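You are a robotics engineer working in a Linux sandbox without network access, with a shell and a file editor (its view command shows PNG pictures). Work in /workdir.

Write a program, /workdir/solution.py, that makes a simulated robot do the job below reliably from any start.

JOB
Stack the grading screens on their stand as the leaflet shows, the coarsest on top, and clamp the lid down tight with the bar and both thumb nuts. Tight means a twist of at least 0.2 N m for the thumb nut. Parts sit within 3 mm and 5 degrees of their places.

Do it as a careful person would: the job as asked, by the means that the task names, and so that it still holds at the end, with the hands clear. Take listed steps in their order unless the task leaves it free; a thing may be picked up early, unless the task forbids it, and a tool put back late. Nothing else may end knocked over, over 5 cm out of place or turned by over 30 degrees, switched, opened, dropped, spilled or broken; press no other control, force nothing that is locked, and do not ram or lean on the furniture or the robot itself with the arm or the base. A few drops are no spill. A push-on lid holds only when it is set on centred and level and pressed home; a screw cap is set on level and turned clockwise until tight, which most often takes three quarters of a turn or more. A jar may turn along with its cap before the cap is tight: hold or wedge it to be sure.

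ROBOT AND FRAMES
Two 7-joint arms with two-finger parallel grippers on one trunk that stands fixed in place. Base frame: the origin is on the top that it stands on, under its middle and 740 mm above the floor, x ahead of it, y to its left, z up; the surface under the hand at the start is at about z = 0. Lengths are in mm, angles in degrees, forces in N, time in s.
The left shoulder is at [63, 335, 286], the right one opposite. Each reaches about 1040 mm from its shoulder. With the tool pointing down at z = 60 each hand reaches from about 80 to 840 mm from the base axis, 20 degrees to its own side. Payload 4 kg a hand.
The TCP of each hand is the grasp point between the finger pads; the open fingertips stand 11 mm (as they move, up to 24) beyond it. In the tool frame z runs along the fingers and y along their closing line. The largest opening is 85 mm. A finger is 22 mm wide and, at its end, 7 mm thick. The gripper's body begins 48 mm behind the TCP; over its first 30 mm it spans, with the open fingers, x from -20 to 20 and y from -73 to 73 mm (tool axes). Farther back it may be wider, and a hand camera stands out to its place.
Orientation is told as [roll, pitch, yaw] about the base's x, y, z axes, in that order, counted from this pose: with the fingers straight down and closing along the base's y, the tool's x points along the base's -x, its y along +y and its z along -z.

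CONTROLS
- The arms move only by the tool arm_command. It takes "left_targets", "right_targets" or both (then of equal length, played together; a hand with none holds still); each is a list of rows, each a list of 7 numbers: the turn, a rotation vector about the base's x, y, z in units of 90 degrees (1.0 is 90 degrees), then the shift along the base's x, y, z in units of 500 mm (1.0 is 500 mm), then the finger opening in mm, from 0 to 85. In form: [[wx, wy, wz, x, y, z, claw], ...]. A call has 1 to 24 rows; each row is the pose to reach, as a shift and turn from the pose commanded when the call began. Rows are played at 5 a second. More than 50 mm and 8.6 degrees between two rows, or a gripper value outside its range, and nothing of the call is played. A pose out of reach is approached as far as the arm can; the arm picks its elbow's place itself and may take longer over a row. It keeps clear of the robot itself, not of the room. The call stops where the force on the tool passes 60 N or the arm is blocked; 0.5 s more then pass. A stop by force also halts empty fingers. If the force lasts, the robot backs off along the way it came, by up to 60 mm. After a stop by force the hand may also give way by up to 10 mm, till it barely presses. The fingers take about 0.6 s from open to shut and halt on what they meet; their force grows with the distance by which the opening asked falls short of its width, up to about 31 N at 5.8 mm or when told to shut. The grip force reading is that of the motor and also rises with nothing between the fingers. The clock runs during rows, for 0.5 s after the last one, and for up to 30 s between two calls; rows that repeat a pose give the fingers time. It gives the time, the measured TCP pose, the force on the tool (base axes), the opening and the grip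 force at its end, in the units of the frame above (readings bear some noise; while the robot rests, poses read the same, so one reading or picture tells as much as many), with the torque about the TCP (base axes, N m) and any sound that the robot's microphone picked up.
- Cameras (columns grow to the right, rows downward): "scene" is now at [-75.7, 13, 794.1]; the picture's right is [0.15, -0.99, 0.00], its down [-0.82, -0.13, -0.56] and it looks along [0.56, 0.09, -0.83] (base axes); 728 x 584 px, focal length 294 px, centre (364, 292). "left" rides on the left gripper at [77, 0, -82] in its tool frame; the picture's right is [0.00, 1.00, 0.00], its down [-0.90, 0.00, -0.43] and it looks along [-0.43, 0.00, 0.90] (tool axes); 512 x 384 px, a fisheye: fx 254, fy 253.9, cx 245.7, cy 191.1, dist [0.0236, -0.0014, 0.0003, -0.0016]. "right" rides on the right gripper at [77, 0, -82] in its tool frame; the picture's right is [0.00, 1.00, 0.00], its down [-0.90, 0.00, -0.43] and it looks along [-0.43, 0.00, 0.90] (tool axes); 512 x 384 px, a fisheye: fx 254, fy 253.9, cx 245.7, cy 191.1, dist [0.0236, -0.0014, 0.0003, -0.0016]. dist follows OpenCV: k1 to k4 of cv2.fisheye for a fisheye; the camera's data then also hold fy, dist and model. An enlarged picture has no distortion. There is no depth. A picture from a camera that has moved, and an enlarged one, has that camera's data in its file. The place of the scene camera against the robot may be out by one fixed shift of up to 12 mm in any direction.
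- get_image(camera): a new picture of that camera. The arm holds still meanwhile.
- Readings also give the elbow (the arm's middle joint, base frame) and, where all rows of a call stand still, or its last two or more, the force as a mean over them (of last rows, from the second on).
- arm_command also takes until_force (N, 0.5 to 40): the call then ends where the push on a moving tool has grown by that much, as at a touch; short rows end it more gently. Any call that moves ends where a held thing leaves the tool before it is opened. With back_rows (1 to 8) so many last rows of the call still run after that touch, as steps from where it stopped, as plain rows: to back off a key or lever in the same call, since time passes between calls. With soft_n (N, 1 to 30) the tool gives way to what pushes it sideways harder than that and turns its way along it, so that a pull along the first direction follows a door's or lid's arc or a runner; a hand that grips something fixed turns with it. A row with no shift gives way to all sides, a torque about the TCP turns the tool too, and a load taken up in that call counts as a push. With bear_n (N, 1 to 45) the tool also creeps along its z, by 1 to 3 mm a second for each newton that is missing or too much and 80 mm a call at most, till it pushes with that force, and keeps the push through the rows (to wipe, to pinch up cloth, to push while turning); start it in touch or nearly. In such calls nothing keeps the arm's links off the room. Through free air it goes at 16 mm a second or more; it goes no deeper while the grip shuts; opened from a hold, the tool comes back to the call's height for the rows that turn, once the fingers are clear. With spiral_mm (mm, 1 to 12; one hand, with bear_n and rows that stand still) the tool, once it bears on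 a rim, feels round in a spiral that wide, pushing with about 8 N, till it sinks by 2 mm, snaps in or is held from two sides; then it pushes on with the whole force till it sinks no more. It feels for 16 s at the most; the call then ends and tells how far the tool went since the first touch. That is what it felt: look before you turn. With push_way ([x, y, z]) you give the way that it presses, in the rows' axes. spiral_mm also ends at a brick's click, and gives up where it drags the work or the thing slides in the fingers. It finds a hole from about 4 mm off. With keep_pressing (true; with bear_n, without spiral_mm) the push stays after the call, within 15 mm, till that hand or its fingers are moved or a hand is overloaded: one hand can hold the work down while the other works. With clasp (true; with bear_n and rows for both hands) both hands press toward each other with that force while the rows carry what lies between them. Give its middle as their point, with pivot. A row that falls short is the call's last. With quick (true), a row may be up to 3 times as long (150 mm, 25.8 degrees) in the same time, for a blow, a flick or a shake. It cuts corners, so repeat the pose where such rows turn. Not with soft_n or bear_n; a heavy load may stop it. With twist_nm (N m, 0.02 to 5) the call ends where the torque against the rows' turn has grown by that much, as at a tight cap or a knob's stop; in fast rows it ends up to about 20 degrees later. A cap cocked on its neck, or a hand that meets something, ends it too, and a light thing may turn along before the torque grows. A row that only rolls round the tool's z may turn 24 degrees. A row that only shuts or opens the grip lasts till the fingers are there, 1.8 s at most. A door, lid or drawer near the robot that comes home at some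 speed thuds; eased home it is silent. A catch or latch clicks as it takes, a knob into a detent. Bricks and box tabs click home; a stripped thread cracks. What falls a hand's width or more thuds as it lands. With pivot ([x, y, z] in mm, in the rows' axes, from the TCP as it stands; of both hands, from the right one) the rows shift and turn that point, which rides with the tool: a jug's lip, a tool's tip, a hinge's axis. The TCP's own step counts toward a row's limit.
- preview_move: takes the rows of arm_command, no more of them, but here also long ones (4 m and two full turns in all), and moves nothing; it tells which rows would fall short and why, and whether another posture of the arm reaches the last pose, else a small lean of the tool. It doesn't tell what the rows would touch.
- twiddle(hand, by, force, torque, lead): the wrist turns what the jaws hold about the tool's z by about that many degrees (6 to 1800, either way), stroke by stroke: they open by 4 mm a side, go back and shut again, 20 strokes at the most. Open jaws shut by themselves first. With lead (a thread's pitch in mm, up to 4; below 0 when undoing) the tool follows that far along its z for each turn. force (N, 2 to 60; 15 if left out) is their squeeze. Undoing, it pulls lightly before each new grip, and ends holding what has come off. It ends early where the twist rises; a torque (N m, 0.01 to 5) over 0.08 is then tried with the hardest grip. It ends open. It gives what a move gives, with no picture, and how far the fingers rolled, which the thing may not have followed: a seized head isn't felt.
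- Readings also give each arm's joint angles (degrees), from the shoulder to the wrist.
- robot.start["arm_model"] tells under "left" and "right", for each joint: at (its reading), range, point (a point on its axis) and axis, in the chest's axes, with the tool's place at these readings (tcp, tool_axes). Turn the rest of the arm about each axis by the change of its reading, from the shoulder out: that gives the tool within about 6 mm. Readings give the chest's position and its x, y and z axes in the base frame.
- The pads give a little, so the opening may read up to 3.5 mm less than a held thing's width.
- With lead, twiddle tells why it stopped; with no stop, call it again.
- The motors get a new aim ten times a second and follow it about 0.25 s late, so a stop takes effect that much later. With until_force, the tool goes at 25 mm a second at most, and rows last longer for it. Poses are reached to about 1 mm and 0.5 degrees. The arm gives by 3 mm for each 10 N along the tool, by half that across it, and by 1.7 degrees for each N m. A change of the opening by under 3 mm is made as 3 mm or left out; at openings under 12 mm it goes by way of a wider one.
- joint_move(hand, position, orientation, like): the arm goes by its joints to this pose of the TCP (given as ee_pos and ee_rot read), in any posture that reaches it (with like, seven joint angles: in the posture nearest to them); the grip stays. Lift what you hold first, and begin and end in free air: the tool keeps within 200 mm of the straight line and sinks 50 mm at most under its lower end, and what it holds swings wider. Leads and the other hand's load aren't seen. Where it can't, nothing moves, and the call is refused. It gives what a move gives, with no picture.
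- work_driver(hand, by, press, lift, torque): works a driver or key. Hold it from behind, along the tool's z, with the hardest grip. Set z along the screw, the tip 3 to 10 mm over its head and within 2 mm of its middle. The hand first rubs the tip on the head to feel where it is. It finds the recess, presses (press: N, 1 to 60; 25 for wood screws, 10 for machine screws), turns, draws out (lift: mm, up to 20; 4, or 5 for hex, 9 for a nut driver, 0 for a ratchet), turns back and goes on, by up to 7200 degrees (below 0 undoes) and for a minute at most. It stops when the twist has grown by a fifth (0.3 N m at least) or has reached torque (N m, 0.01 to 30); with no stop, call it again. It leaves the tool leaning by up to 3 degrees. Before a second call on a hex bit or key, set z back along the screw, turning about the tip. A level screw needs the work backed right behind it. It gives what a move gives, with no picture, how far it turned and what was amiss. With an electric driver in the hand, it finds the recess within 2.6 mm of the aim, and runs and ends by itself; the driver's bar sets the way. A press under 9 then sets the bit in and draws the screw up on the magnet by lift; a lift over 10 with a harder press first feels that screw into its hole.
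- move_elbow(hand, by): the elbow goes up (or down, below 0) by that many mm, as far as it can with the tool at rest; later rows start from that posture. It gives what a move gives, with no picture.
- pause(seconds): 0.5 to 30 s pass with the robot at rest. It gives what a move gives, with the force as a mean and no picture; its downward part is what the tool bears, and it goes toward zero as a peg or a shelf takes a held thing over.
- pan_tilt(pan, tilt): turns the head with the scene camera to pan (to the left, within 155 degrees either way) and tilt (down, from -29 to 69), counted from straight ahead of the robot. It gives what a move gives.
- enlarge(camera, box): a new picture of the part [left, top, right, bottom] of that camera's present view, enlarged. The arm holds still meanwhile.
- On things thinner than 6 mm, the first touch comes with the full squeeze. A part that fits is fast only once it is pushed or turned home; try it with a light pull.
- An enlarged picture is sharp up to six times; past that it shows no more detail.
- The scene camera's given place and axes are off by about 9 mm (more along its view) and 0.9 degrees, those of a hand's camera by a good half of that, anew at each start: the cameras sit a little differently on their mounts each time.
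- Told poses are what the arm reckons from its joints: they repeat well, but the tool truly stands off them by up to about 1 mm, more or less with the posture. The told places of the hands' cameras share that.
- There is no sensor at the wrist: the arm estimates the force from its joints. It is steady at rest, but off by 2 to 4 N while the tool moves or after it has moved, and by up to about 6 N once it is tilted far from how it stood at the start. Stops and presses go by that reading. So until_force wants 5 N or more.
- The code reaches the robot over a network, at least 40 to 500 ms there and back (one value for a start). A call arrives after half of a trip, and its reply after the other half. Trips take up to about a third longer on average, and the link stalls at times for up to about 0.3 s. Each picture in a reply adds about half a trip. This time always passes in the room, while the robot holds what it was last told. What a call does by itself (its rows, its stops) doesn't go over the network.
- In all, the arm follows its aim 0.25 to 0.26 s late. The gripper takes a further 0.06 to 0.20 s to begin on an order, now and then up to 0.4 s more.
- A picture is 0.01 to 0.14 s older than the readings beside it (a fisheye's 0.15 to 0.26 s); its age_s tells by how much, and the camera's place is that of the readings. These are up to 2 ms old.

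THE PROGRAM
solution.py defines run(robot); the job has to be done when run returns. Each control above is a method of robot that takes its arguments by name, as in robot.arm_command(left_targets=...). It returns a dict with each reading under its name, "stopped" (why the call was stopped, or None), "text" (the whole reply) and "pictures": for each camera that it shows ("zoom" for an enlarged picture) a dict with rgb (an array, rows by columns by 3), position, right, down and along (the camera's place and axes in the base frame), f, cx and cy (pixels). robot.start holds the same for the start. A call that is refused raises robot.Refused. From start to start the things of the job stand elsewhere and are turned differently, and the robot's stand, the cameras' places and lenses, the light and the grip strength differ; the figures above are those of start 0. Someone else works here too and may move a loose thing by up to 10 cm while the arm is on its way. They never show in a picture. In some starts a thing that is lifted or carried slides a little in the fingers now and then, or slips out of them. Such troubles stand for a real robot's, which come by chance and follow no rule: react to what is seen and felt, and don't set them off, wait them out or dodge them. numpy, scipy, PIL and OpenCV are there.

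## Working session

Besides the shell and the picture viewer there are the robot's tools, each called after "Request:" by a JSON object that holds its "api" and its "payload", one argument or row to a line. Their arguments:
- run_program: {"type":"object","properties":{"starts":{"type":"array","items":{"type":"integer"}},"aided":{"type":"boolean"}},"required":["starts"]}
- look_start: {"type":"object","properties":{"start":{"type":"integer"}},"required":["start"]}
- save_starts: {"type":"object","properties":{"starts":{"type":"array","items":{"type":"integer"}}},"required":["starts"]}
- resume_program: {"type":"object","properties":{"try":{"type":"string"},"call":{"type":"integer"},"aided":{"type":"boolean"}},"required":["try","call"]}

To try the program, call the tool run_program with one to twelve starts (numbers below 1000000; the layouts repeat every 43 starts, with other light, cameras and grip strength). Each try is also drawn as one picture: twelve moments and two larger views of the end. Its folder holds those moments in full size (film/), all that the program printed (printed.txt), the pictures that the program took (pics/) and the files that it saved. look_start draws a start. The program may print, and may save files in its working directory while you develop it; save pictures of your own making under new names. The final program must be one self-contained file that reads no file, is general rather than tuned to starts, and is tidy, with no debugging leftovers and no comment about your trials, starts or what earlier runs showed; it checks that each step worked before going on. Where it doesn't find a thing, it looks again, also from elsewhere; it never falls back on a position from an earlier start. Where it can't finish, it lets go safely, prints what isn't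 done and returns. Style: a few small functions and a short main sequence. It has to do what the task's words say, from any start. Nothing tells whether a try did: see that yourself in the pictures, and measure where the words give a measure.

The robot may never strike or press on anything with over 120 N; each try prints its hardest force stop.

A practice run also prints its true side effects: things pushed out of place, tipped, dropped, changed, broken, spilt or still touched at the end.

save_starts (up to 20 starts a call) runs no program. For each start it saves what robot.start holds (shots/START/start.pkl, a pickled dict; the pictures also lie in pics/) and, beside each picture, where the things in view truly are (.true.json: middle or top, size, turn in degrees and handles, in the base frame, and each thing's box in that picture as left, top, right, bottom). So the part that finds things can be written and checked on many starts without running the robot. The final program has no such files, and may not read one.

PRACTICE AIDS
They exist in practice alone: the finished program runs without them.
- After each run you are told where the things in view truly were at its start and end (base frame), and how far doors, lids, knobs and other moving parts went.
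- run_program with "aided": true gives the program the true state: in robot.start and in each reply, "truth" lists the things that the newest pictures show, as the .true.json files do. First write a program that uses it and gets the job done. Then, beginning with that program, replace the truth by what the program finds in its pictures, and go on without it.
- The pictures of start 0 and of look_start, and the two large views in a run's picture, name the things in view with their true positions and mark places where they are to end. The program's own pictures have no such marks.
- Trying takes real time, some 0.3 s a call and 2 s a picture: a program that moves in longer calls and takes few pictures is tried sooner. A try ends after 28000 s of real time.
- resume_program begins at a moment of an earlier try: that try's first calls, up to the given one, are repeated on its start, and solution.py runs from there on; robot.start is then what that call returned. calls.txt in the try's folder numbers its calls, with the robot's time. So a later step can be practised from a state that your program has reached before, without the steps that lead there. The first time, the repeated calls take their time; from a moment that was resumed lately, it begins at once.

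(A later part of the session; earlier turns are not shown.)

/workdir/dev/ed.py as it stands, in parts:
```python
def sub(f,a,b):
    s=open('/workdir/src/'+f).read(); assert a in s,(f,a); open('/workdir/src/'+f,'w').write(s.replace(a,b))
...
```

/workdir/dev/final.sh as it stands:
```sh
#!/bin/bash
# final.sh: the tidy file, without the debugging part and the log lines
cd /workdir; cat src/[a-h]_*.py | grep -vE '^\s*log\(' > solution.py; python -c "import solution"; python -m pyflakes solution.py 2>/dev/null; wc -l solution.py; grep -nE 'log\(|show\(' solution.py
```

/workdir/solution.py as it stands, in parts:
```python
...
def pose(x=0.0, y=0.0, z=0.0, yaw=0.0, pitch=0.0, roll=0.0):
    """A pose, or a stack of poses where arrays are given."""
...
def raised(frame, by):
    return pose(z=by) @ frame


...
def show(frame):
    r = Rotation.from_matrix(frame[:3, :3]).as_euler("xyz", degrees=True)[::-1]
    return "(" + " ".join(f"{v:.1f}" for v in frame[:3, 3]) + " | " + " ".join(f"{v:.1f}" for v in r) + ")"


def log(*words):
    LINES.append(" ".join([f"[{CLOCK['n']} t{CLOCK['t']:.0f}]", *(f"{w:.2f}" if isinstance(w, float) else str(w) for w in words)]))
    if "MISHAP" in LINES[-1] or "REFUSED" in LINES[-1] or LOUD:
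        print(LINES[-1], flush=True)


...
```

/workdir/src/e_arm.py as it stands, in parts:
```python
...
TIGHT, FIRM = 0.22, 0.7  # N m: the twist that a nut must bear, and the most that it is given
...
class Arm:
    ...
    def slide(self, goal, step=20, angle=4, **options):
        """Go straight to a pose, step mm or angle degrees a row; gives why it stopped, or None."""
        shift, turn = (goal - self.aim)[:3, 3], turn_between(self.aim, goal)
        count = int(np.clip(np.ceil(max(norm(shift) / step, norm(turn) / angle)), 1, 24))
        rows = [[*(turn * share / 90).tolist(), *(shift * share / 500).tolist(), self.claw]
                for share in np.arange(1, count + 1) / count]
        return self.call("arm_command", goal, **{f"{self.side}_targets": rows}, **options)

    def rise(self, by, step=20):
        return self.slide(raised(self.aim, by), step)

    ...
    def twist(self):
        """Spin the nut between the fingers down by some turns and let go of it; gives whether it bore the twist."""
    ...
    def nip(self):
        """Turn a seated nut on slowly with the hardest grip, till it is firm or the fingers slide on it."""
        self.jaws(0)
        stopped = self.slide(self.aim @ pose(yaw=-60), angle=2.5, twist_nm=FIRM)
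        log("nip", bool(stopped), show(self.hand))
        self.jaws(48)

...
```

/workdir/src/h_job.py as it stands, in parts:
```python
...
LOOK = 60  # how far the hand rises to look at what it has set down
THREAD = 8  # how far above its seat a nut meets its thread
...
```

```bash
cd /workdir; cat src/h_job.py
```

```text
# ---------------------------------------------------------------- the job

ENTRY = {"bar": 26, "nut": 12}  # how far above its seat a part first meets the stand; 6 for the others
LOOK = 60  # how far the hand rises to look at what it has set down
THREAD = 8  # how far above its seat a nut meets its thread
ELBOW_SWING = 300  # room that the elbow takes while the hand turns a nut


class Job:
    """The steps of the job, and how each is checked."""

    def __init__(self, robot):
        self.robot, self.bench = robot, None
        self.arms = [Arm(robot, "left"), Arm(robot, "right")]
        self.brought = None  # the move that took the present step's part to the stand, while it may be there
        self.done = []  # the moves that took the earlier steps' parts there

    def survey(self):
        """Make out the bench from the first pictures; where they don't show the stand, turn the head."""
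        reply, shoulders = self.robot.start, [arm.shoulder for arm in self.arms]
        hands = [arm.view(reply) for arm in self.arms]
        for pan in (0, -35, 35, -70, 70, 0):
            with suppress(Mishap):
                self.bench = Bench([View(reply["pictures"]["scene"]), *hands], shoulders)
                return
            self.robot.pan_tilt(pan=pan, tilt=50)
            reply, hands = self.robot.get_image(camera="scene"), [arm.look() for arm in self.arms]
        raise Mishap("the stand is not in sight")

    def travel(self, arm, goal, drop=0.0, room=0.0):
        """Bring a hand to a pose through free air, with room to go down by drop and for the elbow to swing."""
        joints = arm.solve(goal)
        if joints is None:
            raise Mishap("out of reach")
        elbow = [*(arm.shoulder + place(goal, (0, 0, 310))) / 2, room]
        for skip in (0, 3, 5, 6):
            way, gap = plan_way(self.bench, arm, joints, skip=skip)
            if gap < 0:
                break
            swept = np.vstack([*sweep(arm, way), hand_balls(raised(goal, -drop), 85), elbow])
            make_room(self.bench, self.arms[arm is self.arms[0]], arm, swept)
            with suppress(Refusal):
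                return follow(arm, way, goal)
            log("REFUSED", skip, len(way))
        raise Mishap("there is no clear way")

    def look(self, arm):
        return self.bench.balance(arm.look())

    def calibrate(self, arm):
        """Look at the stand from several sides, to learn its exact place and how the hand's camera sits."""
        bench, views = self.bench, []
        for spot in (pose(71, 0, 320), pose(0, 0, 245, 90), pose(0, 0, 245, -90), pose(100, 0, 190, 0, 20),
                     pose(55, 0, 90), pose(75, 0, 110, 0, -12)):
            if ease(arm, bench.stand @ spot, 40, bench.fixed() + bench.loose(), 0) is None:
                continue
            with suppress(Mishap):
                arm.jaws(40)
                self.travel(arm, bench.stand @ spot)
                views.append(self.look(arm))
                if len(views) == 1:
                    bench.refine(views[0])
        if len(views) >= 3:
            mount, stand, support = fit_mount(views, arm.mount, bench.stand)
            log("calibrated", arm.side, len(views), show(inv(arm.mount) @ mount), show(stand), support)
            if support > 0.7:
                arm.mount, arm.stand, arm.level, bench.stand = mount, stand, stand[2, 3], flat(stand)
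                bench.learn(views[2::-1])

    def scout(self, spot):
        """Look down from a spot with the hand that gets there best."""
        options = []
        for arm in self.arms:
            frames = alike(spot, NUT, heading(arm.aim))
            best = best_hand(arm, frames, Grip(pose(60), 40, False, 0), self.bench.fixed(), 0)
            options += [(best[0] - apart(arm.aim, best[1]) / 200, arm, best[1])] if best else []
        if options:
            _, arm, hand = max(options, key=lambda option: option[0])
            self.travel(arm, hand)
            self.bench.note(self.look(arm), spot, 330, 2.5)

    def find(self, name):
        """A loose thing of that name; where none is known, look for it from the head and then with the hands."""
        bench = self.bench
        if bench.next_of(name) is None:
            view = View(self.robot.get_image(camera="scene")["pictures"]["scene"])
            bench.note(bench.balance(view), bench.stand, 600, 3)
        spots = [pose(*place(bench.stand, (x, y, 330))) for x in (-170, 30, 230) for y in (-380, -130, 130, 330)]
        for spot in sorted(spots, key=lambda spot: apart(spot, bench.lost)):
            if bench.next_of(name) is None:
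                with suppress(Mishap):
                    self.scout(spot)
        if bench.next_of(name) is None:
            raise Mishap(f"no {name} is to be seen")
        return bench.next_of(name)

    def inspect(self, arm, thing):
        """Measure a thing from just above; it is forgotten where it isn't there."""
        view, small = self.look(arm), thing.name == "nut"
        there = not thing.on_bench or thing in self.bench.note(view, thing.pose, 220, 2)
        turn, lean = 3 * (len(thing.shape.turns) < 3), 0 if small else 4
        guess = raised(flat(thing.pose), arm.level) if thing.on_bench else thing.pose
        where, support = fit_pose(view, thing.shape.outline, guess, (2, 2, 0, turn, 0, 0))
        there = there or (not small and support > 0.55 and shows_colour(view, PARTS[thing.name], where))
        if not thing.on_bench or (there and support < 0.55 and not small):
            tilted, better = fit_pose(view, thing.shape.outline, where, (3, 3, 4, turn, lean, lean))
            if better > support + 0.15 * thing.on_bench and tilted[2, 3] > arm.level - 1.5:
                where, support = tilted, better
        log("inspect", thing.name, there, show(where), thing.score, support, thing.shape is not PARTS[thing.name].shape and "TOPPLED")
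        if not there or support < 0.4:
            self.bench.forget(thing)
            raise Mishap(f"the {thing.name} isn't where it was")
        thing.pose = where

    def approach(self, thing, seat, shift):
        """Bring a hand over a thing, until a look from there bears the plan out; gives that plan."""
        move = plan_move(self.bench, self.arms, thing, seat, shift)
        for attempt in range(4):
            arm, before = move.arm, thing.pose
            log("take", thing.name, arm.side, move.seated, round(move.worth, 1), show(move.take), move.put is not None and show(move.put))
            arm.jaws(move.grip.width + PLAY)
            self.travel(arm, raised(move.take, HOVER), HOVER)
            self.inspect(arm, thing)
            take = alike(thing.pose, thing.shape, heading(before))[0] @ inv(before) @ move.take
            if attempt and near(take, move.take, 4, 4):
                move = move._replace(take=take)
            else:
                move = plan_move(self.bench, self.arms, thing, seat, shift)
            if move.arm is arm and near(move.take, arm.aim, 20, 16):
                arm.claw = move.grip.width + PLAY
                arm.slide(raised(move.take, HOVER))
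                return move
        raise Mishap(f"the {thing.name} could not be made out")

    def straddle(self, move):
        """Lower the open fingers round a thing."""
        arm = move.arm
        if arm.slide(move.take, 5, until_force=10) and (arm.hand - move.take)[2, 3] > 3:
            side = move.grip.width / 2 + PLAY / 2 + 3
            tips = place(arm.hand, [(0, y, -finger_reach(arm.claw)) for y in (-side, side)])
            self.bench.felt += [(x, y, 0, 0, 0, 3, z) for x, y, z in tips]
            raise Mishap("the fingers met something")

    def tip_over(self, thing, move):
        """Push a part that stands on its edge over: top up where that is known, else to the freer side."""
        arm, obstacles = move.arm, self.bench.fixed() + self.bench.loose(thing)
        push = max((move.take @ pose(y=y) for y in (-34, 34)),
                   key=lambda hand: clearance(hand_balls(hand, arm.claw), obstacles) - 9 * thing.top @ hand[:3, 3])
        arm.slide(push, 4, until_force=10)
        thing.pose, thing.shape = pose(*0.6 * (push - move.take)[:3, 3]) @ thing.pose, PARTS[thing.name].shape
        arm.slide(raised(move.take, HOVER))

    def lift(self, thing, move):
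        """Grip a thing and lift it."""
        arm = move.arm
        arm.jaws(0)
        width = float(arm.read("gripper_width"))
        log("gripped", width, show(inv(move.take) @ arm.hand))
        if abs(width - move.grip.width) > 3.2:
            raise Mishap(f"the fingers missed the {thing.name}")
        arm.load = Load(thing, inv(move.grip.frame), width, move.take)
        self.bench.forget(thing)
        arm.rise(HOVER, 12)

    def set_down(self, arm, put):
        """Set the held thing down."""
        thing, where = arm.load.thing, put @ arm.load.held
        self.travel(arm, raised(put, HOVER), HOVER)
        if arm.slide(raised(put, 14), 10, until_force=10):
            raise Mishap(f"something lies where the {thing.name} was to be put")
        arm.slide(raised(put, -1), 2, until_force=7)
        arm.jaws(arm.load.width + PLAY)
        thing.pose, thing.top = where if where[2, 2] > 0.5 else flat(where), where[:3, 2] * thing.top[2]
        self.bench.things.append(thing)
        arm.rise(HOVER)

    def measure_hold(self, arm):
        """The held part's pose in the hand, as the camera shows it."""
        thing, held = arm.load[:2]
        view, shape = self.look(arm), thing.shape
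        turn = 0.3 * (len(shape.turns) < 3)
        pivot = pose(*place(inv(held), (0, 0, -14)))
        spread = (0.1, 0.5, 3, 0, 0, 0) if shape is NUT else (3, 0.5, 3, turn, 2, 0.3)
        where, support = fit_pose(view, shape.outline, arm.hand @ held, spread, pivot)
        log("hold", show(inv(held) @ inv(arm.hand) @ where), support)
        if support > 0.55:
            arm.load = arm.load._replace(held=inv(arm.hand) @ where)
        return arm.load.held

    def lower(self, arm, seat, entry, rest):
        """Lower the held part till it rests that far above its seat; where it catches, aim anew and feel the way."""
        thing, caught = arm.load.thing, min((entry - rest) / 2, 3)
        for attempt in range(5):
            held = self.measure_hold(arm)
            arm.slide(raised(seat, entry + 4) @ inv(held), 8)
            goal = raised(seat, rest) @ inv(held)
            arm.slide(raised(goal, -2 - rest / 2), 1.5, until_force=7)
            log("down", show(inv(seat) @ arm.hand @ held), round((arm.hand - goal)[2, 3], 1), arm.read("force"))
            if attempt and (arm.hand - goal)[2, 3] > caught:
                arm.stay(None, bear_n=8, spiral_mm=1 + attempt)
                log("spiral", show(inv(seat) @ arm.hand @ held), round((arm.hand - goal)[2, 3], 1), arm.reading["text"].splitlines()[-1])
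            if rest and (arm.hand - goal)[2, 3] < -rest / 2:
                thing.top = np.array([0.0, 0.0, -1.0])
                raise Mishap("the nut meets no thread this way up")
            if (arm.hand - goal)[2, 3] <= caught:
                return
            arm.rise(10)
            self.travel(arm, raised(seat, entry + 8) @ inv(held))
        raise Mishap(f"the {thing.name} doesn't go on")

    def set_on(self, name, move):
        """Set the held part on its seat and let go; a nut gets its first turns."""
        arm, seat = move.arm, move.put @ inv(move.grip.frame)
        entry, over = ENTRY.get(name, 6), STUD_TOP + 30 - seat[2, 3]
        self.travel(arm, raised(move.put, over), over, ELBOW_SWING * (name == "nut"))
        self.brought = move
        arm.slide(raised(seat, over) @ inv(self.measure_hold(arm)))
        if arm.slide(raised(seat, entry + 8) @ inv(arm.load.held), 8, until_force=10):
            raise Mishap(f"the {name} met something on its way down")
        self.lower(arm, seat, entry, THREAD * (name == "nut"))
        if name == "nut":
            arm.twist()
        else:
            arm.jaws(move.grip.width + PLAY)
        arm.rise(LOOK)

    def check(self, name, move):
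        """Look at a part on the stand; gives its height over its seat. Where it sits wrong, it counts as loose."""
        arm, seat, shape = move.arm, move.put @ inv(move.grip.frame), PARTS[name].shape
        self.travel(arm, raised(move.put, LOOK), LOOK, ELBOW_SWING * (name == "nut"))
        view, play = self.look(arm), THREAD * (name == "nut")
        spread = (0.1, 0.1, 4, 0, 0, 0) if play else (2, 2, 3, 2 * (len(shape.turns) < 3), 2, 2)
        where, support = fit_pose(view, shape.outline, raised(seat, play / 2), spread)
        there, height = support > (0.5 if shows_colour(view, PARTS[name], where) else 0.8), (where - seat)[2, 3]
        log("check", name, there, show(inv(seat) @ where), support)
        if there and near(where, seat, 2.5, 3.5) and -3.5 < height < play + 2:
            return height
        self.brought = None
        if there:
            self.bench.things.append(Thing(name, where))
        raise Mishap(f"the {name} doesn't sit on the stand")

    def tighten(self, move):
        """Turn a nut down, with the hand centred anew for each run, until it bears the twist and is seen low."""
        arm, borne = move.arm, False
        for _ in range(7):
            height = self.check("nut", move)
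            seated = borne and height < 3
            arm.slide(raised(move.put, np.clip(height, 0.5, THREAD)), 6, until_force=10)
            borne = arm.nip() if seated else arm.twist()
            arm.rise(LOOK)
            if seated:
                return
        raise Mishap("the nut doesn't get tight")

    def recover(self, mishap):
        """After a mishap: put back what is held, note where what slipped may lie, and lift the hands."""
        for arm in self.arms:
            if arm.load and not isinstance(mishap, Slip):
                try:
                    arm.rise(HOVER if arm.aim[2, 3] < HOVER + 40 else 30)
                    self.set_down(arm, arm.load.take)
                    self.brought = None
                except Mishap as further:
                    mishap = further
            if arm.load and not self.brought:
                self.bench.things.append(Thing(arm.load.thing.name, flat(arm.hand @ arm.load.held)))
            arm.jaws(arm.claw or (arm.load.width if arm.load else arm.read("gripper_width")) + PLAY)
            if arm.aim[2, 3] < 100:
                arm.rise(110 - arm.aim[2, 3])

    def handle(self, thing, seat, shift):
        """Do the next thing that brings a part nearer to its seat."""
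        move = self.approach(thing, seat, shift)
        self.straddle(move)
        if move.put is None:
            return self.tip_over(thing, move)
        self.lift(thing, move)
        return self.set_on(thing.name, move) if move.seated else self.set_down(move.arm, move.put)

    def advance(self, name, seat):
        """Do the next thing for a step of the leaflet; gives whether its part is then seen in place."""
        if not self.brought:
            first = in_the_way(self.bench, self.arms)
            self.handle(*first or (self.find(name), seat), shift=bool(first))
        if self.brought and name == "nut":
            self.tighten(self.brought)
        elif self.brought:
            self.check(name, self.brought)
        return bool(self.brought)

    def mount(self, name, seat):
        """Do one step of the leaflet, trying again after a mishap."""
        trouble = Mishap(f"the {name} could not be brought to the stand")
        for _ in range(16):
            try:
                if self.advance(name, seat):
                    self.bench.mounted.append((name, seat))
                    self.done.append(self.brought)
                    self.bench.felt, self.brought = [], None
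                    return
            except Mishap as mishap:
                log(f"MISHAP {name}: {mishap}")
                trouble = mishap
                self.recover(mishap)
        raise trouble

    def clamp(self):
        """Go over both nuts twice more, by turns: tightening one slackens the other."""
        for _ in range(4):
            self.brought = self.done.pop(-2)
            self.mount(*self.bench.mounted.pop(-2))

    def withdraw(self):
        """Lift both hands clear of the work."""
        for arm in self.arms:
            with suppress(Mishap):
                arm.rise(max(CRUISE - arm.aim[2, 3], 0))


def run(robot):
    job, left = Job(robot), [name for name, _ in STEPS] + ["tightening"]
    try:
        job.survey()
        for arm in job.arms * 2:
            if arm.stand is None:
                job.calibrate(arm)
        for name, seat in STEPS:
            job.mount(name, seat)
            left.pop(0)
        job.clamp()
    except Mishap as mishap:
        print(f"Not done: {', '.join(left)}, because {mishap}.")
    job.withdraw()
```

```bash
cd /workdir; cp -r src /tmp/src_v5; python - <<'E'
import sys; sys.path.insert(0,'dev')
from ed import sub
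sub('src/e_arm.py','''        stopped = self.slide(self.aim @ pose(yaw=-60), angle=2.5, twist_nm=FIRM)
        log("nip", bool(stopped), show(self.hand))
''','''        self.slide(self.aim @ pose(yaw=-60), angle=2.5, twist_nm=FIRM)
        log("nip", show(self.hand))
''')
sub('src/h_job.py','''            seated = borne and height < 3
            arm.slide(raised(move.put, np.clip(height, 0.5, THREAD)), 6, until_force=10)
            borne = arm.nip() if seated else arm.twist()
            arm.rise(LOOK)
            if seated:
                return
''','''            arm.slide(raised(move.put, np.clip(height, 0.5, THREAD)), 6, until_force=10)
            if borne and height < 3:
                arm.nip()
                arm.rise(LOOK)
                return
            borne = arm.twist()
            arm.rise(LOOK)
''')
E
dev/final.sh; awk 'length>120{print FILENAME": "FNR": "length}' solution.py; grep -n "open(\|import \|print(" solution.py; grep -n "def tighten" -A16 solution.py; cat dev/ed.py | head -20
```

```text
1282 solution.py
679:            warmth = np.log(rgb[..., 0] / rgb[..., 2])
7:from collections import namedtuple
8:from contextlib import suppress
10:import cv2
11:import numpy as np
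12:from scipy.optimize import least_squares
13:from scipy.spatial.distance import cdist
14:from scipy.spatial.transform import Rotation
1281:        print(f"Not done: {', '.join(left)}, because {mishap}.")
1192:    def tighten(self, move):
1193-        """Turn a nut down, with the hand centred anew for each run, until it bears the twist and is seen low."""
1194-        arm, borne = move.arm, False
1195-        for _ in range(7):
1196-            height = self.check("nut", move)
1197-            seated = borne and height < 3
1198-            arm.slide(raised(move.put, np.clip(height, 0.5, THREAD)), 6, until_force=10)
1199-            borne = arm.nip() if seated else arm.twist()
1200-            arm.rise(LOOK)
1201-            if seated:
1202-                return
1203-        raise Mishap("the nut doesn't get tight")
1204-
1205-    def recover(self, mishap):
1206-        """After a mishap: put back what is held, note where what slipped may lie, and lift the hands."""
1207-        for arm in self.arms:
1208-            if arm.load and not isinstance(mishap, Slip):
def sub(f,a,b):
    s=open('/workdir/src/'+f).read(); assert a in s,(f,a); open('/workdir/src/'+f,'w').write(s.replace(a,b))
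def between(f,a,b,new):
    s=open('/workdir/src/'+f).read(); i=s.index(a); j=s.index(b,i) if b else len(s); open('/workdir/src/'+f,'w').write(s[:i]+new+s[j:])Traceback (most recent call last):
  File "<stdin>", line 3, in <module>
  File "/workdir/dev/ed.py", line 2, in sub
    s=open('/workdir/src/'+f).read(); assert a in s,(f,a); open('/workdir/src/'+f,'w').write(s.replace(a,b))
      ~~~~^^^^^^^^^^^^^^^^^^^
FileNotFoundError: [Errno 2] No such file or directory: '/workdir/src/src/e_arm.py'
```

```bash
cd /workdir; python - <<'E'
import sys; sys.path.insert(0,'dev')
from ed import sub
sub('e_arm.py','''        stopped = self.slide(self.aim @ pose(yaw=-60), angle=2.5, twist_nm=FIRM)
        log("nip", bool(stopped), show(self.hand))
''','''        self.slide(self.aim @ pose(yaw=-60), angle=2.5, twist_nm=FIRM)
        log("nip", show(self.hand))
''')
sub('h_job.py','''            seated = borne and height < 3
            arm.slide(raised(move.put, np.clip(height, 0.5, THREAD)), 6, until_force=10)
            borne = arm.nip() if seated else arm.twist()
            arm.rise(LOOK)
            if seated:
                return
''','''            arm.slide(raised(move.put, np.clip(height, 0.5, THREAD)), 6, until_force=10)
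            if borne and height < 3:
                arm.nip()
                arm.rise(LOOK)
                return
            borne = arm.twist()
            arm.rise(LOOK)
''')
E
dev/final.sh; awk 'length>120{print FILENAME": "FNR": "length}' solution.py; grep -n "def tighten" -A16 solution.py; grep -n "def nip" -A8 solution.py; md5sum solution.py; cp solution.py /tmp/final_v1.py
```

```text
1283 solution.py
679:            warmth = np.log(rgb[..., 0] / rgb[..., 2])
1192:    def tighten(self, move):
1193-        """Turn a nut down, with the hand centred anew for each run, until it bears the twist and is seen low."""
1194-        arm, borne = move.arm, False
1195-        for _ in range(7):
1196-            height = self.check("nut", move)
1197-            arm.slide(raised(move.put, np.clip(height, 0.5, THREAD)), 6, until_force=10)
1198-            if borne and height < 3:
1199-                arm.nip()
1200-                arm.rise(LOOK)
1201-                return
1202-            borne = arm.twist()
1203-            arm.rise(LOOK)
1204-        raise Mishap("the nut doesn't get tight")
1205-
1206-    def recover(self, mishap):
1207-        """After a mishap: put back what is held, note where what slipped may lie, and lift the hands."""
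1208-        for arm in self.arms:
605:    def nip(self):
606-        """Turn a seated nut on slowly with the hardest grip, till it is firm or the fingers slide on it."""
607-        self.jaws(0)
608-        self.slide(self.aim @ pose(yaw=-60), angle=2.5, twist_nm=FIRM)
609-        self.jaws(48)
610-
611-    def look(self):
612-        self.call("pause", self.aim, seconds=0.5)
613-        return self.view(self.robot.get_image(camera=self.side))
65b801f88afb2e621590fed2d0658f28  solution.py
```

Request:
{"api": "run_program", "payload": {
  "starts": [20,21,22,23,24,25,26,27,28,29,30,31],
  "aided": false
}}

```text
start 20: the program ran to its end; ended at 1274 s after 456 calls; force stops 0; side effects: none; picture: runs/033_start20/film.png
truly, at the start (base frame, mm): catch pan middle [431.0, -195.0, 16.0], turned -93.0 degrees; blue grading screen middle [163.0, 66.0, 16.0], turned 48.0 degrees; green grading screen middle [401.0, -373.0, 16.0], turned -43.0 degrees; yellow grading screen middle [561.0, 183.0, 16.0], turned 13.0 degrees; red grading screen middle [158.0, -155.0, 16.0], turned 6.0 degrees; screen lid middle [312.0, 335.0, 12.0], turned -20.0 degrees; clamp bar middle [567.0, 34.0, 7.0], turned 174.0 degrees; thumb nut middle [103.0, 230.0, 7.0], turned 33.0 degrees; thumb nut middle [269.0, -113.0, 7.0], turned -44.0 degrees; grading leaflet middle [646.0, -245.0, 133.0], turned -91.0 degrees
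truly, at the end (base frame, mm): catch pan middle [329.0, -10.0, 32.0], turned -90.0 degrees; blue grading screen middle [329.0, -10.0, 58.0], turned -90.0 degrees; green grading screen middle [329.0, -10.0, 84.0], turned -90.0 degrees; yellow grading screen middle [329.0, -11.0, 110.0], turned -90.0 degrees; red grading screen middle [329.0, -10.0, 136.0], turned -90.0 degrees; screen lid middle [346.0, -10.0, 158.0], turned -80.0 degrees; clamp bar middle [346.0, -10.0, 177.0], turned 90.0 degrees; thumb nut middle [346.0, -84.0, 191.0], turned 86.0 degrees; thumb nut middle [346.0, 64.0, 191.0], turned 87.0 degrees; grading leaflet middle [646.0, -245.0, 133.0], turned -91.0 degrees; scrap tray middle [306.0, 490.0, 11.0], turned -90.0 degrees

start 21: the program ran to its end; ended at 1223 s after 392 calls; force stops 0; side effects: none; picture: runs/033_start21/film.png
truly, at the start (base frame, mm): catch pan middle [450.0, -360.0, 16.0], turned 23.0 degrees; blue grading screen middle [138.0, -6.0, 16.0], turned 27.0 degrees; green grading screen middle [188.0, -478.0, 16.0], turned -86.0 degrees; yellow grading screen middle [586.0, 118.0, 16.0], turned -155.0 degrees; red grading screen middle [136.0, -198.0, 16.0], turned 105.0 degrees; screen lid middle [348.0, 228.0, 12.0], turned 91.0 degrees; clamp bar middle [493.0, -106.0, 7.0], turned -90.0 degrees; thumb nut middle [435.0, 37.0, 7.0], turned -113.0 degrees; thumb nut middle [167.0, -369.0, 7.0], turned -84.0 degrees; grading leaflet middle [647.0, -335.0, 133.0], turned -91.0 degrees
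truly, at the end (base frame, mm): catch pan middle [329.0, -110.0, 32.0], turned -90.0 degrees; blue grading screen middle [329.0, -110.0, 58.0], turned -90.0 degrees; green grading screen middle [328.0, -110.0, 84.0], turned -90.0 degrees; yellow grading screen middle [328.0, -110.0, 110.0], turned -90.0 degrees; red grading screen middle [328.0, -110.0, 136.0], turned -90.0 degrees; screen lid middle [346.0, -110.0, 158.0], turned 61.0 degrees; clamp bar middle [345.0, -110.0, 177.0], turned 90.0 degrees; thumb nut middle [346.0, -36.0, 191.0], turned -118.0 degrees; thumb nut middle [346.0, -184.0, 191.0], turned -104.0 degrees; grading leaflet middle [647.0, -335.0, 133.0], turned -91.0 degrees

start 22: the program ran to its end; ended at 1333 s after 392 calls; force stops 0; side effects: none; picture: runs/033_start22/film.png
truly, at the start (base frame, mm): catch pan middle [376.0, -224.0, 16.0], turned -86.0 degrees; blue grading screen middle [243.0, 169.0, 16.0], turned 19.0 degrees; green grading screen middle [291.0, -421.0, 16.0], turned 31.0 degrees; yellow grading screen middle [445.0, 174.0, 16.0], turned 62.0 degrees; red grading screen middle [122.0, -194.0, 16.0], turned -78.0 degrees; screen lid middle [58.0, 192.0, 12.0], turned -147.0 degrees; clamp bar middle [523.0, 35.0, 7.0], turned 171.0 degrees; thumb nut middle [181.0, -40.0, 7.0], turned -57.0 degrees; thumb nut middle [414.0, -74.0, 7.0], turned 93.0 degrees; grading leaflet middle [590.0, -300.0, 133.0], turned -90.0 degrees
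truly, at the end (base frame, mm): catch pan middle [279.0, -60.0, 32.0], turned -90.0 degrees; blue grading screen middle [279.0, -60.0, 58.0], turned -90.0 degrees; green grading screen middle [278.0, -60.0, 84.0], turned -90.0 degrees; yellow grading screen middle [279.0, -60.0, 110.0], turned -89.0 degrees; red grading screen middle [279.0, -60.0, 136.0], turned -90.0 degrees; screen lid middle [296.0, -60.0, 158.0], turned 81.0 degrees; clamp bar middle [296.0, -59.0, 177.0], turned -90.0 degrees; thumb nut middle [296.0, 14.0, 191.0], turned -83.0 degrees; thumb nut middle [296.0, -134.0, 191.0], turned 56.0 degrees; grading leaflet middle [590.0, -300.0, 133.0], turned -90.0 degrees; scrap tray middle [256.0, 440.0, 11.0], turned -90.0 degrees

start 23: the program ran to its end; ended at 1201 s after 426 calls; force stops 0; side effects: none; picture: runs/033_start23/film.png
truly, at the start (base frame, mm): catch pan middle [459.0, -395.0, 16.0], turned -90.0 degrees; blue grading screen middle [335.0, -1.0, 16.0], turned -119.0 degrees; green grading screen middle [200.0, -574.0, 16.0], turned 29.0 degrees; yellow grading screen middle [606.0, -5.0, 16.0], turned 25.0 degrees; red grading screen middle [179.0, -215.0, 16.0], turned -101.0 degrees; screen lid middle [136.0, 65.0, 12.0], turned 153.0 degrees; clamp bar middle [484.0, -222.0, 7.0], turned -74.0 degrees; thumb nut middle [484.0, 66.0, 7.0], turned 49.0 degrees; thumb nut middle [378.0, -514.0, 7.0], turned -33.0 degrees
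truly, at the end (base frame, mm): catch pan middle [328.0, -210.0, 32.0], turned -90.0 degrees; blue grading screen middle [328.0, -210.0, 58.0], turned -90.0 degrees; green grading screen middle [328.0, -210.0, 84.0], turned -90.0 degrees; yellow grading screen middle [329.0, -210.0, 110.0], turned -90.0 degrees; red grading screen middle [329.0, -210.0, 136.0], turned -90.0 degrees; screen lid middle [346.0, -210.0, 158.0], turned -177.0 degrees; clamp bar middle [346.0, -210.0, 177.0], turned -90.0 degrees; thumb nut middle [346.0, -284.0, 191.0], turned 108.0 degrees; thumb nut middle [346.0, -136.0, 191.0], turned 51.0 degrees; grading leaflet middle [640.0, -450.0, 133.0], turned -90.0 degrees

start 24: the program ran to its end; ended at 1274 s after 429 calls; force stops 0; side effects: none; picture: runs/033_start24/film.png
truly, at the start (base frame, mm): catch pan middle [441.0, -414.0, 16.0], turned -88.0 degrees; blue grading screen middle [148.0, -119.0, 16.0], turned 75.0 degrees; green grading screen middle [356.0, -589.0, 16.0], turned -164.0 degrees; yellow grading screen middle [554.0, -13.0, 16.0], turned 50.0 degrees; red grading screen middle [247.0, -387.0, 16.0], turned -85.0 degrees; screen lid middle [173.0, 145.0, 12.0], turned -14.0 degrees; clamp bar middle [462.0, -242.0, 7.0], turned -90.0 degrees; thumb nut middle [288.0, 157.0, 7.0], turned -69.0 degrees; thumb nut middle [480.0, -584.0, 7.0], turned -39.0 degrees; grading leaflet middle [640.0, -450.0, 133.0], turned -90.0 degrees
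truly, at the end (base frame, mm): catch pan middle [329.0, -210.0, 32.0], turned -90.0 degrees; blue grading screen middle [329.0, -210.0, 58.0], turned -90.0 degrees; green grading screen middle [328.0, -210.0, 84.0], turned -90.0 degrees; yellow grading screen middle [328.0, -210.0, 110.0], turned -90.0 degrees; red grading screen middle [328.0, -210.0, 136.0], turned -90.0 degrees; screen lid middle [346.0, -209.0, 158.0], turned 31.0 degrees; clamp bar middle [346.0, -209.0, 177.0], turned 89.0 degrees; thumb nut middle [346.0, -136.0, 191.0], turned 79.0 degrees; thumb nut middle [346.0, -284.0, 191.0], turned 115.0 degrees; grading leaflet middle [640.0, -450.0, 133.0], turned -90.0 degrees

start 25: the program ran to its end; ended at 1173 s after 371 calls; force stops 0; side effects: none; picture: runs/033_start25/film.png
truly, at the start (base frame, mm): catch pan middle [459.0, -179.0, 16.0], turned -91.0 degrees; blue grading screen middle [172.0, 90.0, 16.0], turned -157.0 degrees; green grading screen middle [204.0, -280.0, 16.0], turned 135.0 degrees; yellow grading screen middle [612.0, 113.0, 16.0], turned -159.0 degrees; red grading screen middle [198.0, -96.0, 16.0], turned -131.0 degrees; screen lid middle [350.0, 317.0, 12.0], turned -143.0 degrees; clamp bar middle [465.0, 8.0, 7.0], turned -96.0 degrees; thumb nut middle [570.0, 248.0, 7.0], turned 128.0 degrees; thumb nut middle [480.0, -363.0, 7.0], turned 114.0 degrees; grading leaflet middle [640.0, -250.0, 133.0], turned -90.0 degrees
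truly, at the end (base frame, mm): catch pan middle [329.0, -10.0, 32.0], turned -90.0 degrees; blue grading screen middle [329.0, -10.0, 58.0], turned -90.0 degrees; green grading screen middle [328.0, -10.0, 84.0], turned -90.0 degrees; yellow grading screen middle [328.0, -10.0, 110.0], turned -90.0 degrees; red grading screen middle [328.0, -10.0, 136.0], turned -90.0 degrees; screen lid middle [346.0, -10.0, 158.0], turned -113.0 degrees; clamp bar middle [345.0, -10.0, 177.0], turned -90.0 degrees; thumb nut middle [346.0, -84.0, 191.0], turned 60.0 degrees; thumb nut middle [346.0, 64.0, 191.0], turned -88.0 degrees; grading leaflet middle [640.0, -250.0, 133.0], turned -90.0 degrees

start 26: the program ran to its end; ended at 1694 s after 700 calls; force stops 0; side effects: none; picture: runs/033_start26/film.png
truly, at the start (base frame, mm): catch pan middle [454.0, -127.0, 16.0], turned -84.0 degrees; blue grading screen middle [148.0, 163.0, 16.0], turned 1.0 degrees; green grading screen middle [323.0, -282.0, 16.0], turned -118.0 degrees; yellow grading screen middle [658.0, 174.0, 16.0], turned -19.0 degrees; red grading screen middle [177.0, -23.0, 16.0], turned 85.0 degrees; screen lid middle [261.0, 378.0, 12.0], turned -113.0 degrees; clamp bar middle [492.0, 148.0, 7.0], turned 76.0 degrees; thumb nut middle [479.0, 292.0, 7.0], turned -168.0 degrees; thumb nut middle [487.0, -305.0, 7.0], turned -69.0 degrees; grading leaflet middle [642.0, -184.0, 133.0], turned -89.0 degrees
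truly, at the end (base frame, mm): catch pan middle [329.0, 40.0, 32.0], turned -90.0 degrees; blue grading screen middle [329.0, 40.0, 58.0], turned -90.0 degrees; green grading screen middle [329.0, 40.0, 84.0], turned -90.0 degrees; yellow grading screen middle [329.0, 40.0, 110.0], turned -90.0 degrees; red grading screen middle [328.0, 40.0, 136.0], turned -90.0 degrees; screen lid middle [346.0, 41.0, 158.0], turned -66.0 degrees; clamp bar middle [346.0, 40.0, 177.0], turned 89.0 degrees; thumb nut middle [346.0, 114.0, 191.0], turned 149.0 degrees; thumb nut middle [405.0, -162.0, 7.0], turned 31.0 degrees; grading leaflet middle [642.0, -184.0, 133.0], turned -89.0 degrees; scrap tray middle [306.0, 540.0, 11.0], turned -90.0 degrees
Not done: nut, tightening, because the nut meets no thread this way up.

start 27: the program ran to its end; ended at 1306 s after 442 calls; force stops 0; side effects: none; picture: runs/033_start27/film.png
truly, at the start (base frame, mm): catch pan middle [437.0, -203.0, 16.0], turned 7.0 degrees; blue grading screen middle [207.0, 36.0, 16.0], turned 44.0 degrees; green grading screen middle [208.0, -384.0, 16.0], turned 4.0 degrees; yellow grading screen middle [180.0, 217.0, 16.0], turned -86.0 degrees; red grading screen middle [217.0, -231.0, 16.0], turned -87.0 degrees; screen lid middle [363.0, 341.0, 12.0], turned 77.0 degrees; clamp bar middle [518.0, 165.0, 7.0], turned -164.0 degrees; thumb nut middle [382.0, 213.0, 7.0], turned -128.0 degrees; thumb nut middle [321.0, -337.0, 7.0], turned -19.0 degrees; grading leaflet middle [613.0, -260.0, 133.0], turned -89.0 degrees
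truly, at the end (base frame, mm): catch pan middle [329.0, -9.0, 32.0], turned -90.0 degrees; blue grading screen middle [329.0, -10.0, 58.0], turned -90.0 degrees; green grading screen middle [329.0, -10.0, 84.0], turned -90.0 degrees; yellow grading screen middle [330.0, -10.0, 110.0], turned -90.0 degrees; red grading screen middle [329.0, -10.0, 136.0], turned -90.0 degrees; screen lid middle [346.0, -10.0, 158.0], turned 107.0 degrees; clamp bar middle [346.0, -9.0, 177.0], turned -91.0 degrees; thumb nut middle [346.0, 64.0, 191.0], turned 135.0 degrees; thumb nut middle [346.0, -84.0, 191.0], turned 56.0 degrees; grading leaflet middle [613.0, -260.0, 133.0], turned -89.0 degrees; scrap tray middle [306.0, 490.0, 11.0], turned -90.0 degrees

start 28: the program ran to its end; ended at 1131 s after 379 calls; force stops 0; side effects: none; picture: runs/033_start28/film.png
truly, at the start (base frame, mm): catch pan middle [431.0, -342.0, 16.0], turned -179.0 degrees; blue grading screen middle [552.0, 324.0, 16.0], turned 80.0 degrees; green grading screen middle [198.0, -351.0, 16.0], turned -94.0 degrees; yellow grading screen middle [584.0, 181.0, 16.0], turned 88.0 degrees; red grading screen middle [216.0, -190.0, 16.0], turned -141.0 degrees; screen lid middle [379.0, 188.0, 12.0], turned -28.0 degrees; clamp bar middle [536.0, 16.0, 7.0], turned 0.0 degrees; thumb nut middle [213.0, 254.0, 7.0], turned 101.0 degrees; thumb nut middle [335.0, -437.0, 7.0], turned -119.0 degrees; grading leaflet middle [640.0, -250.0, 133.0], turned -90.0 degrees
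truly, at the end (base frame, mm): catch pan middle [329.0, -10.0, 32.0], turned -90.0 degrees; blue grading screen middle [329.0, -10.0, 58.0], turned -90.0 degrees; green grading screen middle [329.0, -10.0, 84.0], turned -90.0 degrees; yellow grading screen middle [329.0, -10.0, 110.0], turned -90.0 degrees; red grading screen middle [329.0, -10.0, 136.0], turned -90.0 degrees; screen lid middle [346.0, -10.0, 158.0], turned -58.0 degrees; clamp bar middle [346.0, -11.0, 177.0], turned -90.0 degrees; thumb nut middle [346.0, 64.0, 191.0], turned 172.0 degrees; thumb nut middle [346.0, -84.0, 191.0], turned 146.0 degrees; grading leaflet middle [640.0, -250.0, 133.0], turned -90.0 degrees

start 29: the program ran to its end; ended at 1191 s after 406 calls; force stops 0; side effects: none; picture: runs/033_start29/film.png
truly, at the start (base frame, mm): catch pan middle [515.0, -176.0, 16.0], turned -47.0 degrees; blue grading screen middle [150.0, -144.0, 16.0], turned 161.0 degrees; green grading screen middle [445.0, -532.0, 16.0], turned -141.0 degrees; yellow grading screen middle [328.0, 251.0, 16.0], turned -161.0 degrees; red grading screen middle [322.0, -332.0, 16.0], turned 14.0 degrees; screen lid middle [168.0, 101.0, 12.0], turned 150.0 degrees; clamp bar middle [378.0, 85.0, 7.0], turned -108.0 degrees; thumb nut middle [243.0, -202.0, 7.0], turned 139.0 degrees; thumb nut middle [481.0, -66.0, 7.0], turned -158.0 degrees; grading leaflet middle [672.0, -46.0, 133.0], turned -44.0 degrees
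truly, at the end (base frame, mm): catch pan middle [310.0, -129.0, 32.0], turned -45.0 degrees; blue grading screen middle [310.0, -128.0, 58.0], turned -45.0 degrees; green grading screen middle [310.0, -129.0, 84.0], turned -44.0 degrees; yellow grading screen middle [310.0, -129.0, 110.0], turned -45.0 degrees; red grading screen middle [310.0, -129.0, 136.0], turned -45.0 degrees; screen lid middle [322.0, -117.0, 158.0], turned -179.0 degrees; clamp bar middle [322.0, -116.0, 177.0], turned -46.0 degrees; thumb nut middle [270.0, -64.0, 191.0], turned -79.0 degrees; thumb nut middle [375.0, -168.0, 191.0], turned 2.0 degrees; grading leaflet middle [672.0, -46.0, 133.0], turned -44.0 degrees

start 30: the program ran to its end; ended at 1142 s after 383 calls; force stops 0; side effects: none; picture: runs/033_start30/film.png
truly, at the start (base frame, mm): catch pan middle [359.0, -144.0, 16.0], turned -80.0 degrees; blue grading screen middle [141.0, 172.0, 16.0], turned 117.0 degrees; green grading screen middle [164.0, -163.0, 16.0], turned -10.0 degrees; yellow grading screen middle [582.0, 145.0, 16.0], turned -84.0 degrees; red grading screen middle [273.0, -335.0, 16.0], turned 104.0 degrees; screen lid middle [307.0, 357.0, 12.0], turned 16.0 degrees; clamp bar middle [441.0, 143.0, 7.0], turned -95.0 degrees; thumb nut middle [474.0, 275.0, 7.0], turned -42.0 degrees; thumb nut middle [384.0, 71.0, 7.0], turned 79.0 degrees; grading leaflet middle [590.0, -178.0, 133.0], turned -89.0 degrees
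truly, at the end (base frame, mm): catch pan middle [279.0, 40.0, 32.0], turned -90.0 degrees; blue grading screen middle [280.0, 40.0, 58.0], turned -90.0 degrees; green grading screen middle [279.0, 40.0, 84.0], turned -90.0 degrees; yellow grading screen middle [279.0, 40.0, 110.0], turned -90.0 degrees; red grading screen middle [278.0, 40.0, 136.0], turned -89.0 degrees; screen lid middle [295.0, 40.0, 158.0], turned -14.0 degrees; clamp bar middle [296.0, 40.0, 177.0], turned -91.0 degrees; thumb nut middle [296.0, -34.0, 191.0], turned 18.0 degrees; thumb nut middle [296.0, 114.0, 191.0], turned 55.0 degrees; grading leaflet middle [590.0, -178.0, 133.0], turned -89.0 degrees

start 31: the program ran to its end; ended at 1295 s after 409 calls; force stops 0; side effects: none; picture: runs/033_start31/film.png
truly, at the start (base frame, mm): catch pan middle [438.0, -395.0, 16.0], turned -89.0 degrees; blue grading screen middle [512.0, 201.0, 16.0], turned -147.0 degrees; green grading screen middle [411.0, -552.0, 16.0], turned -160.0 degrees; yellow grading screen middle [454.0, 5.0, 16.0], turned 157.0 degrees; red grading screen middle [192.0, -347.0, 16.0], turned -161.0 degrees; screen lid middle [113.0, -143.0, 12.0], turned -28.0 degrees; clamp bar middle [493.0, -205.0, 7.0], turned -93.0 degrees; thumb nut middle [293.0, 29.0, 7.0], turned -179.0 degrees; thumb nut middle [302.0, -478.0, 7.0], turned 28.0 degrees
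truly, at the end (base frame, mm): catch pan middle [329.0, -210.0, 32.0], turned -90.0 degrees; blue grading screen middle [329.0, -210.0, 58.0], turned -90.0 degrees; green grading screen middle [329.0, -210.0, 84.0], turned -90.0 degrees; yellow grading screen middle [328.0, -210.0, 110.0], turned -90.0 degrees; red grading screen middle [329.0, -210.0, 136.0], turned -90.0 degrees; screen lid middle [346.0, -210.0, 158.0], turned 77.0 degrees; clamp bar middle [346.0, -210.0, 177.0], turned 89.0 degrees; thumb nut middle [346.0, -136.0, 191.0], turned 83.0 degrees; thumb nut middle [346.0, -284.0, 191.0], turned 79.0 degrees; scrap tray middle [306.0, 290.0, 11.0], turned -90.0 degrees; grading leaflet middle [645.0, -450.0, 133.0], turned -89.0 degrees; hopper lid middle [466.0, 430.0, 14.0], turned -90.0 degrees; burr nut middle [276.0, 470.0, 7.0], turned -90.0 degrees
```

View /workdir/runs/033_start26/film.png

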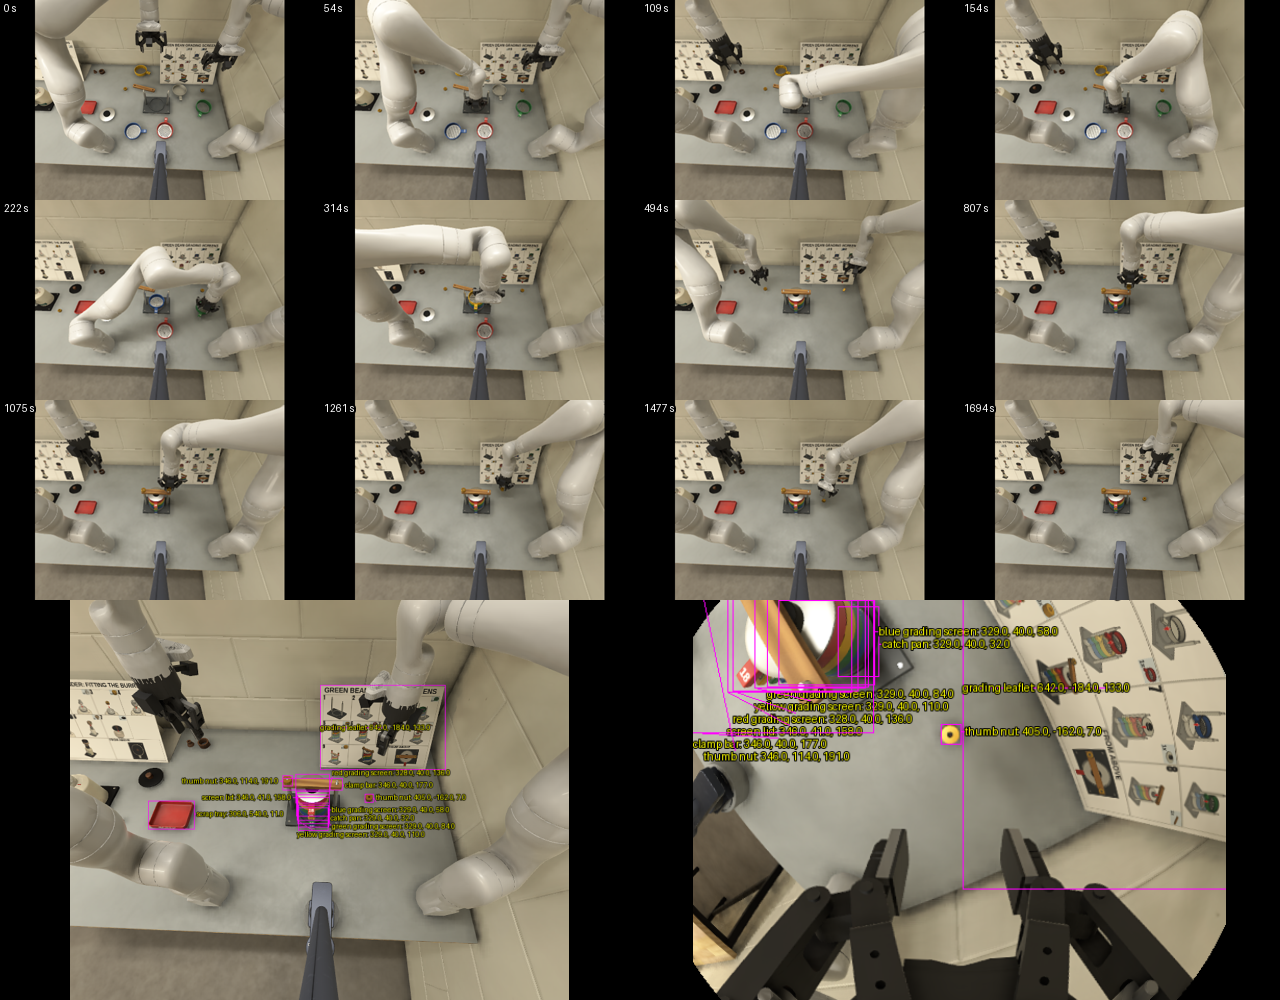

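```bash
cd /workdir/runs/033_start26; ls; ls pics | wc -l; wc -l calls.txt; sed -n 1,5p calls.txt | cut -c1-250; grep -n "twiddle\|left the\|stopped" calls.txt | cut -c1-200 | head -80
```

```text
calls.txt
film
film.png
pics
printed.txt
solution.py
206
699 calls.txt
1 10.6 s arm_command
2 21.3 s joint_move
3 22.4 s pause
4 22.6 s get_image
5 28.1 s joint_move
272:272 596.1 s twiddle
279:279 675.1 s twiddle
286:286 721.9 s twiddle
```

```bash
cd /workdir; cat src/z_debug.py; cat dev/build.sh; dev/build.sh; wc -l solution.py; ls runs/033_start26/pics | sed -n 95,140p | tr '\n' ' '
```

```text
np.set_printoptions(suppress=True, precision=2, linewidth=200)
CLOCK = {"t": 0, "n": 0}


def show(frame):
    r = Rotation.from_matrix(frame[:3, :3]).as_euler("xyz", degrees=True)[::-1]
    return "(" + " ".join(f"{v:.1f}" for v in frame[:3, 3]) + " | " + " ".join(f"{v:.1f}" for v in r) + ")"


def log(*words):
    LINES.append(" ".join([f"[{CLOCK['n']} t{CLOCK['t']:.0f}]", *(f"{w:.2f}" if isinstance(w, float) else str(w) for w in words)]))
    if "MISHAP" in LINES[-1] or "REFUSED" in LINES[-1] or LOUD:
        print(LINES[-1], flush=True)


LINES, STATES, LOUD = [], {}, False


class Spy:
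    def __init__(self, robot):
        self.robot, self.start, self.Refused, self.record = robot, robot.start, robot.Refused, []

    def __getattr__(self, name):
        def call(**kw):
            reply = getattr(self.robot, name)(**kw)
            CLOCK["n"] += 1
            CLOCK["t"] = reply.get("time", CLOCK["t"])
            self.record.append((CLOCK["n"], name, {k: v for k, v in kw.items() if not k.endswith("targets")},
                                {k: v for k, v in reply.items() if k != "pictures"}))
            if reply.get("stopped") and "as much as was asked" not in reply["stopped"] and name != "twiddle":
                log("  STOP", name, reply["stopped"])
            if reply.get("heard"):
                log("  HEARD", reply["heard"])
            return reply
        return call


real_run, real_mount = run, Job.mount


def snap_mount(job, name, seat):
    b = job.bench
    STATES[len(b.mounted)] = dict(call=CLOCK["n"], arms=[dict(mount=a.mount, stand=a.stand, aim=a.aim, claw=a.claw) for a in job.arms],
                                  bench=dict(robot=b.robot, stand=b.stand, limits=b.limits, room=b.room, lost=b.lost),
                                  things=[(t.name, t.pose, t.score) for t in b.things])
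    log("STEP", len(b.mounted), name)
    real_mount(job, name, seat)


Job.mount = snap_mount


RESUME = None


def resumed(robot):
    import pickle
    folder = "/workdir/runs/" + RESUME[0]
    state, now = pickle.load(open(folder + "/states.pkl", "rb"))[RESUME[1]], robot.start
    robot.start = pickle.load(open(folder + "/start.pkl", "rb"))
    job = Job.__new__(Job)
    job.robot, job.arms, job.brought, job.done = robot, [Arm(robot, "left"), Arm(robot, "right")], None, []
    for arm, kept in zip(job.arms, state["arms"]):
        arm.reading = now
        arm.__dict__.update(kept)
        if len(RESUME) > 2:
            arm.aim, arm.claw = arm.hand, round(float(arm.read("gripper_width")))
    job.bench = bench = Bench.__new__(Bench)
    bench.__dict__.update(state["bench"], mounted=STEPS[:RESUME[1]], felt=[], things=[Thing(*t) for t in state["things"]])
    if len(RESUME) > 2:
        bench.things = []
    return job


def experiment(job):
    for name, seat in STEPS[len(job.bench.mounted):]:
        job.mount(name, seat)


def run(robot):
    import pickle, traceback
    spy = Spy(robot)
    try:
        experiment(resumed(spy)) if RESUME else real_run(spy)
    except Exception:
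        print(traceback.format_exc()[-1500:])
    finally:
        open("log.txt", "w").write("\n".join(LINES) + "\n")
        pickle.dump({**robot.start}, open("start.pkl", "wb"))
        pickle.dump(spy.record, open("record.pkl", "wb"))
        pickle.dump(STATES, open("states.pkl", "wb"))
#!/bin/bash
# build.sh [extra file]
cd /workdir; cat src/*.py $1 > solution.py; python -c "import solution"
1389 solution.py
292_left.json 292_left.png 295_left.json 295_left.png 304_left.json 304_left.png 308_left.json 308_left.png 317_left.json 317_left.png 325_left.json 325_left.png 333_left.json 333_left.png 342_right.json 342_right.png 348_right.json 348_right.png 357_right.json 357_right.png 366_right.json 366_right.png 371_right.json 371_right.png 385_right.json 385_right.png 404_right.json 404_right.png 413_right.json 413_right.png 417_right.json 417_right.png 423_right.json 423_right.png 437_right.json 437_right.png 442_right.json 442_right.png 450_right.json 450_right.png 468_right.json 468_right.png 476_right.json 476_right.png 480_right.json 480_right.png 
```

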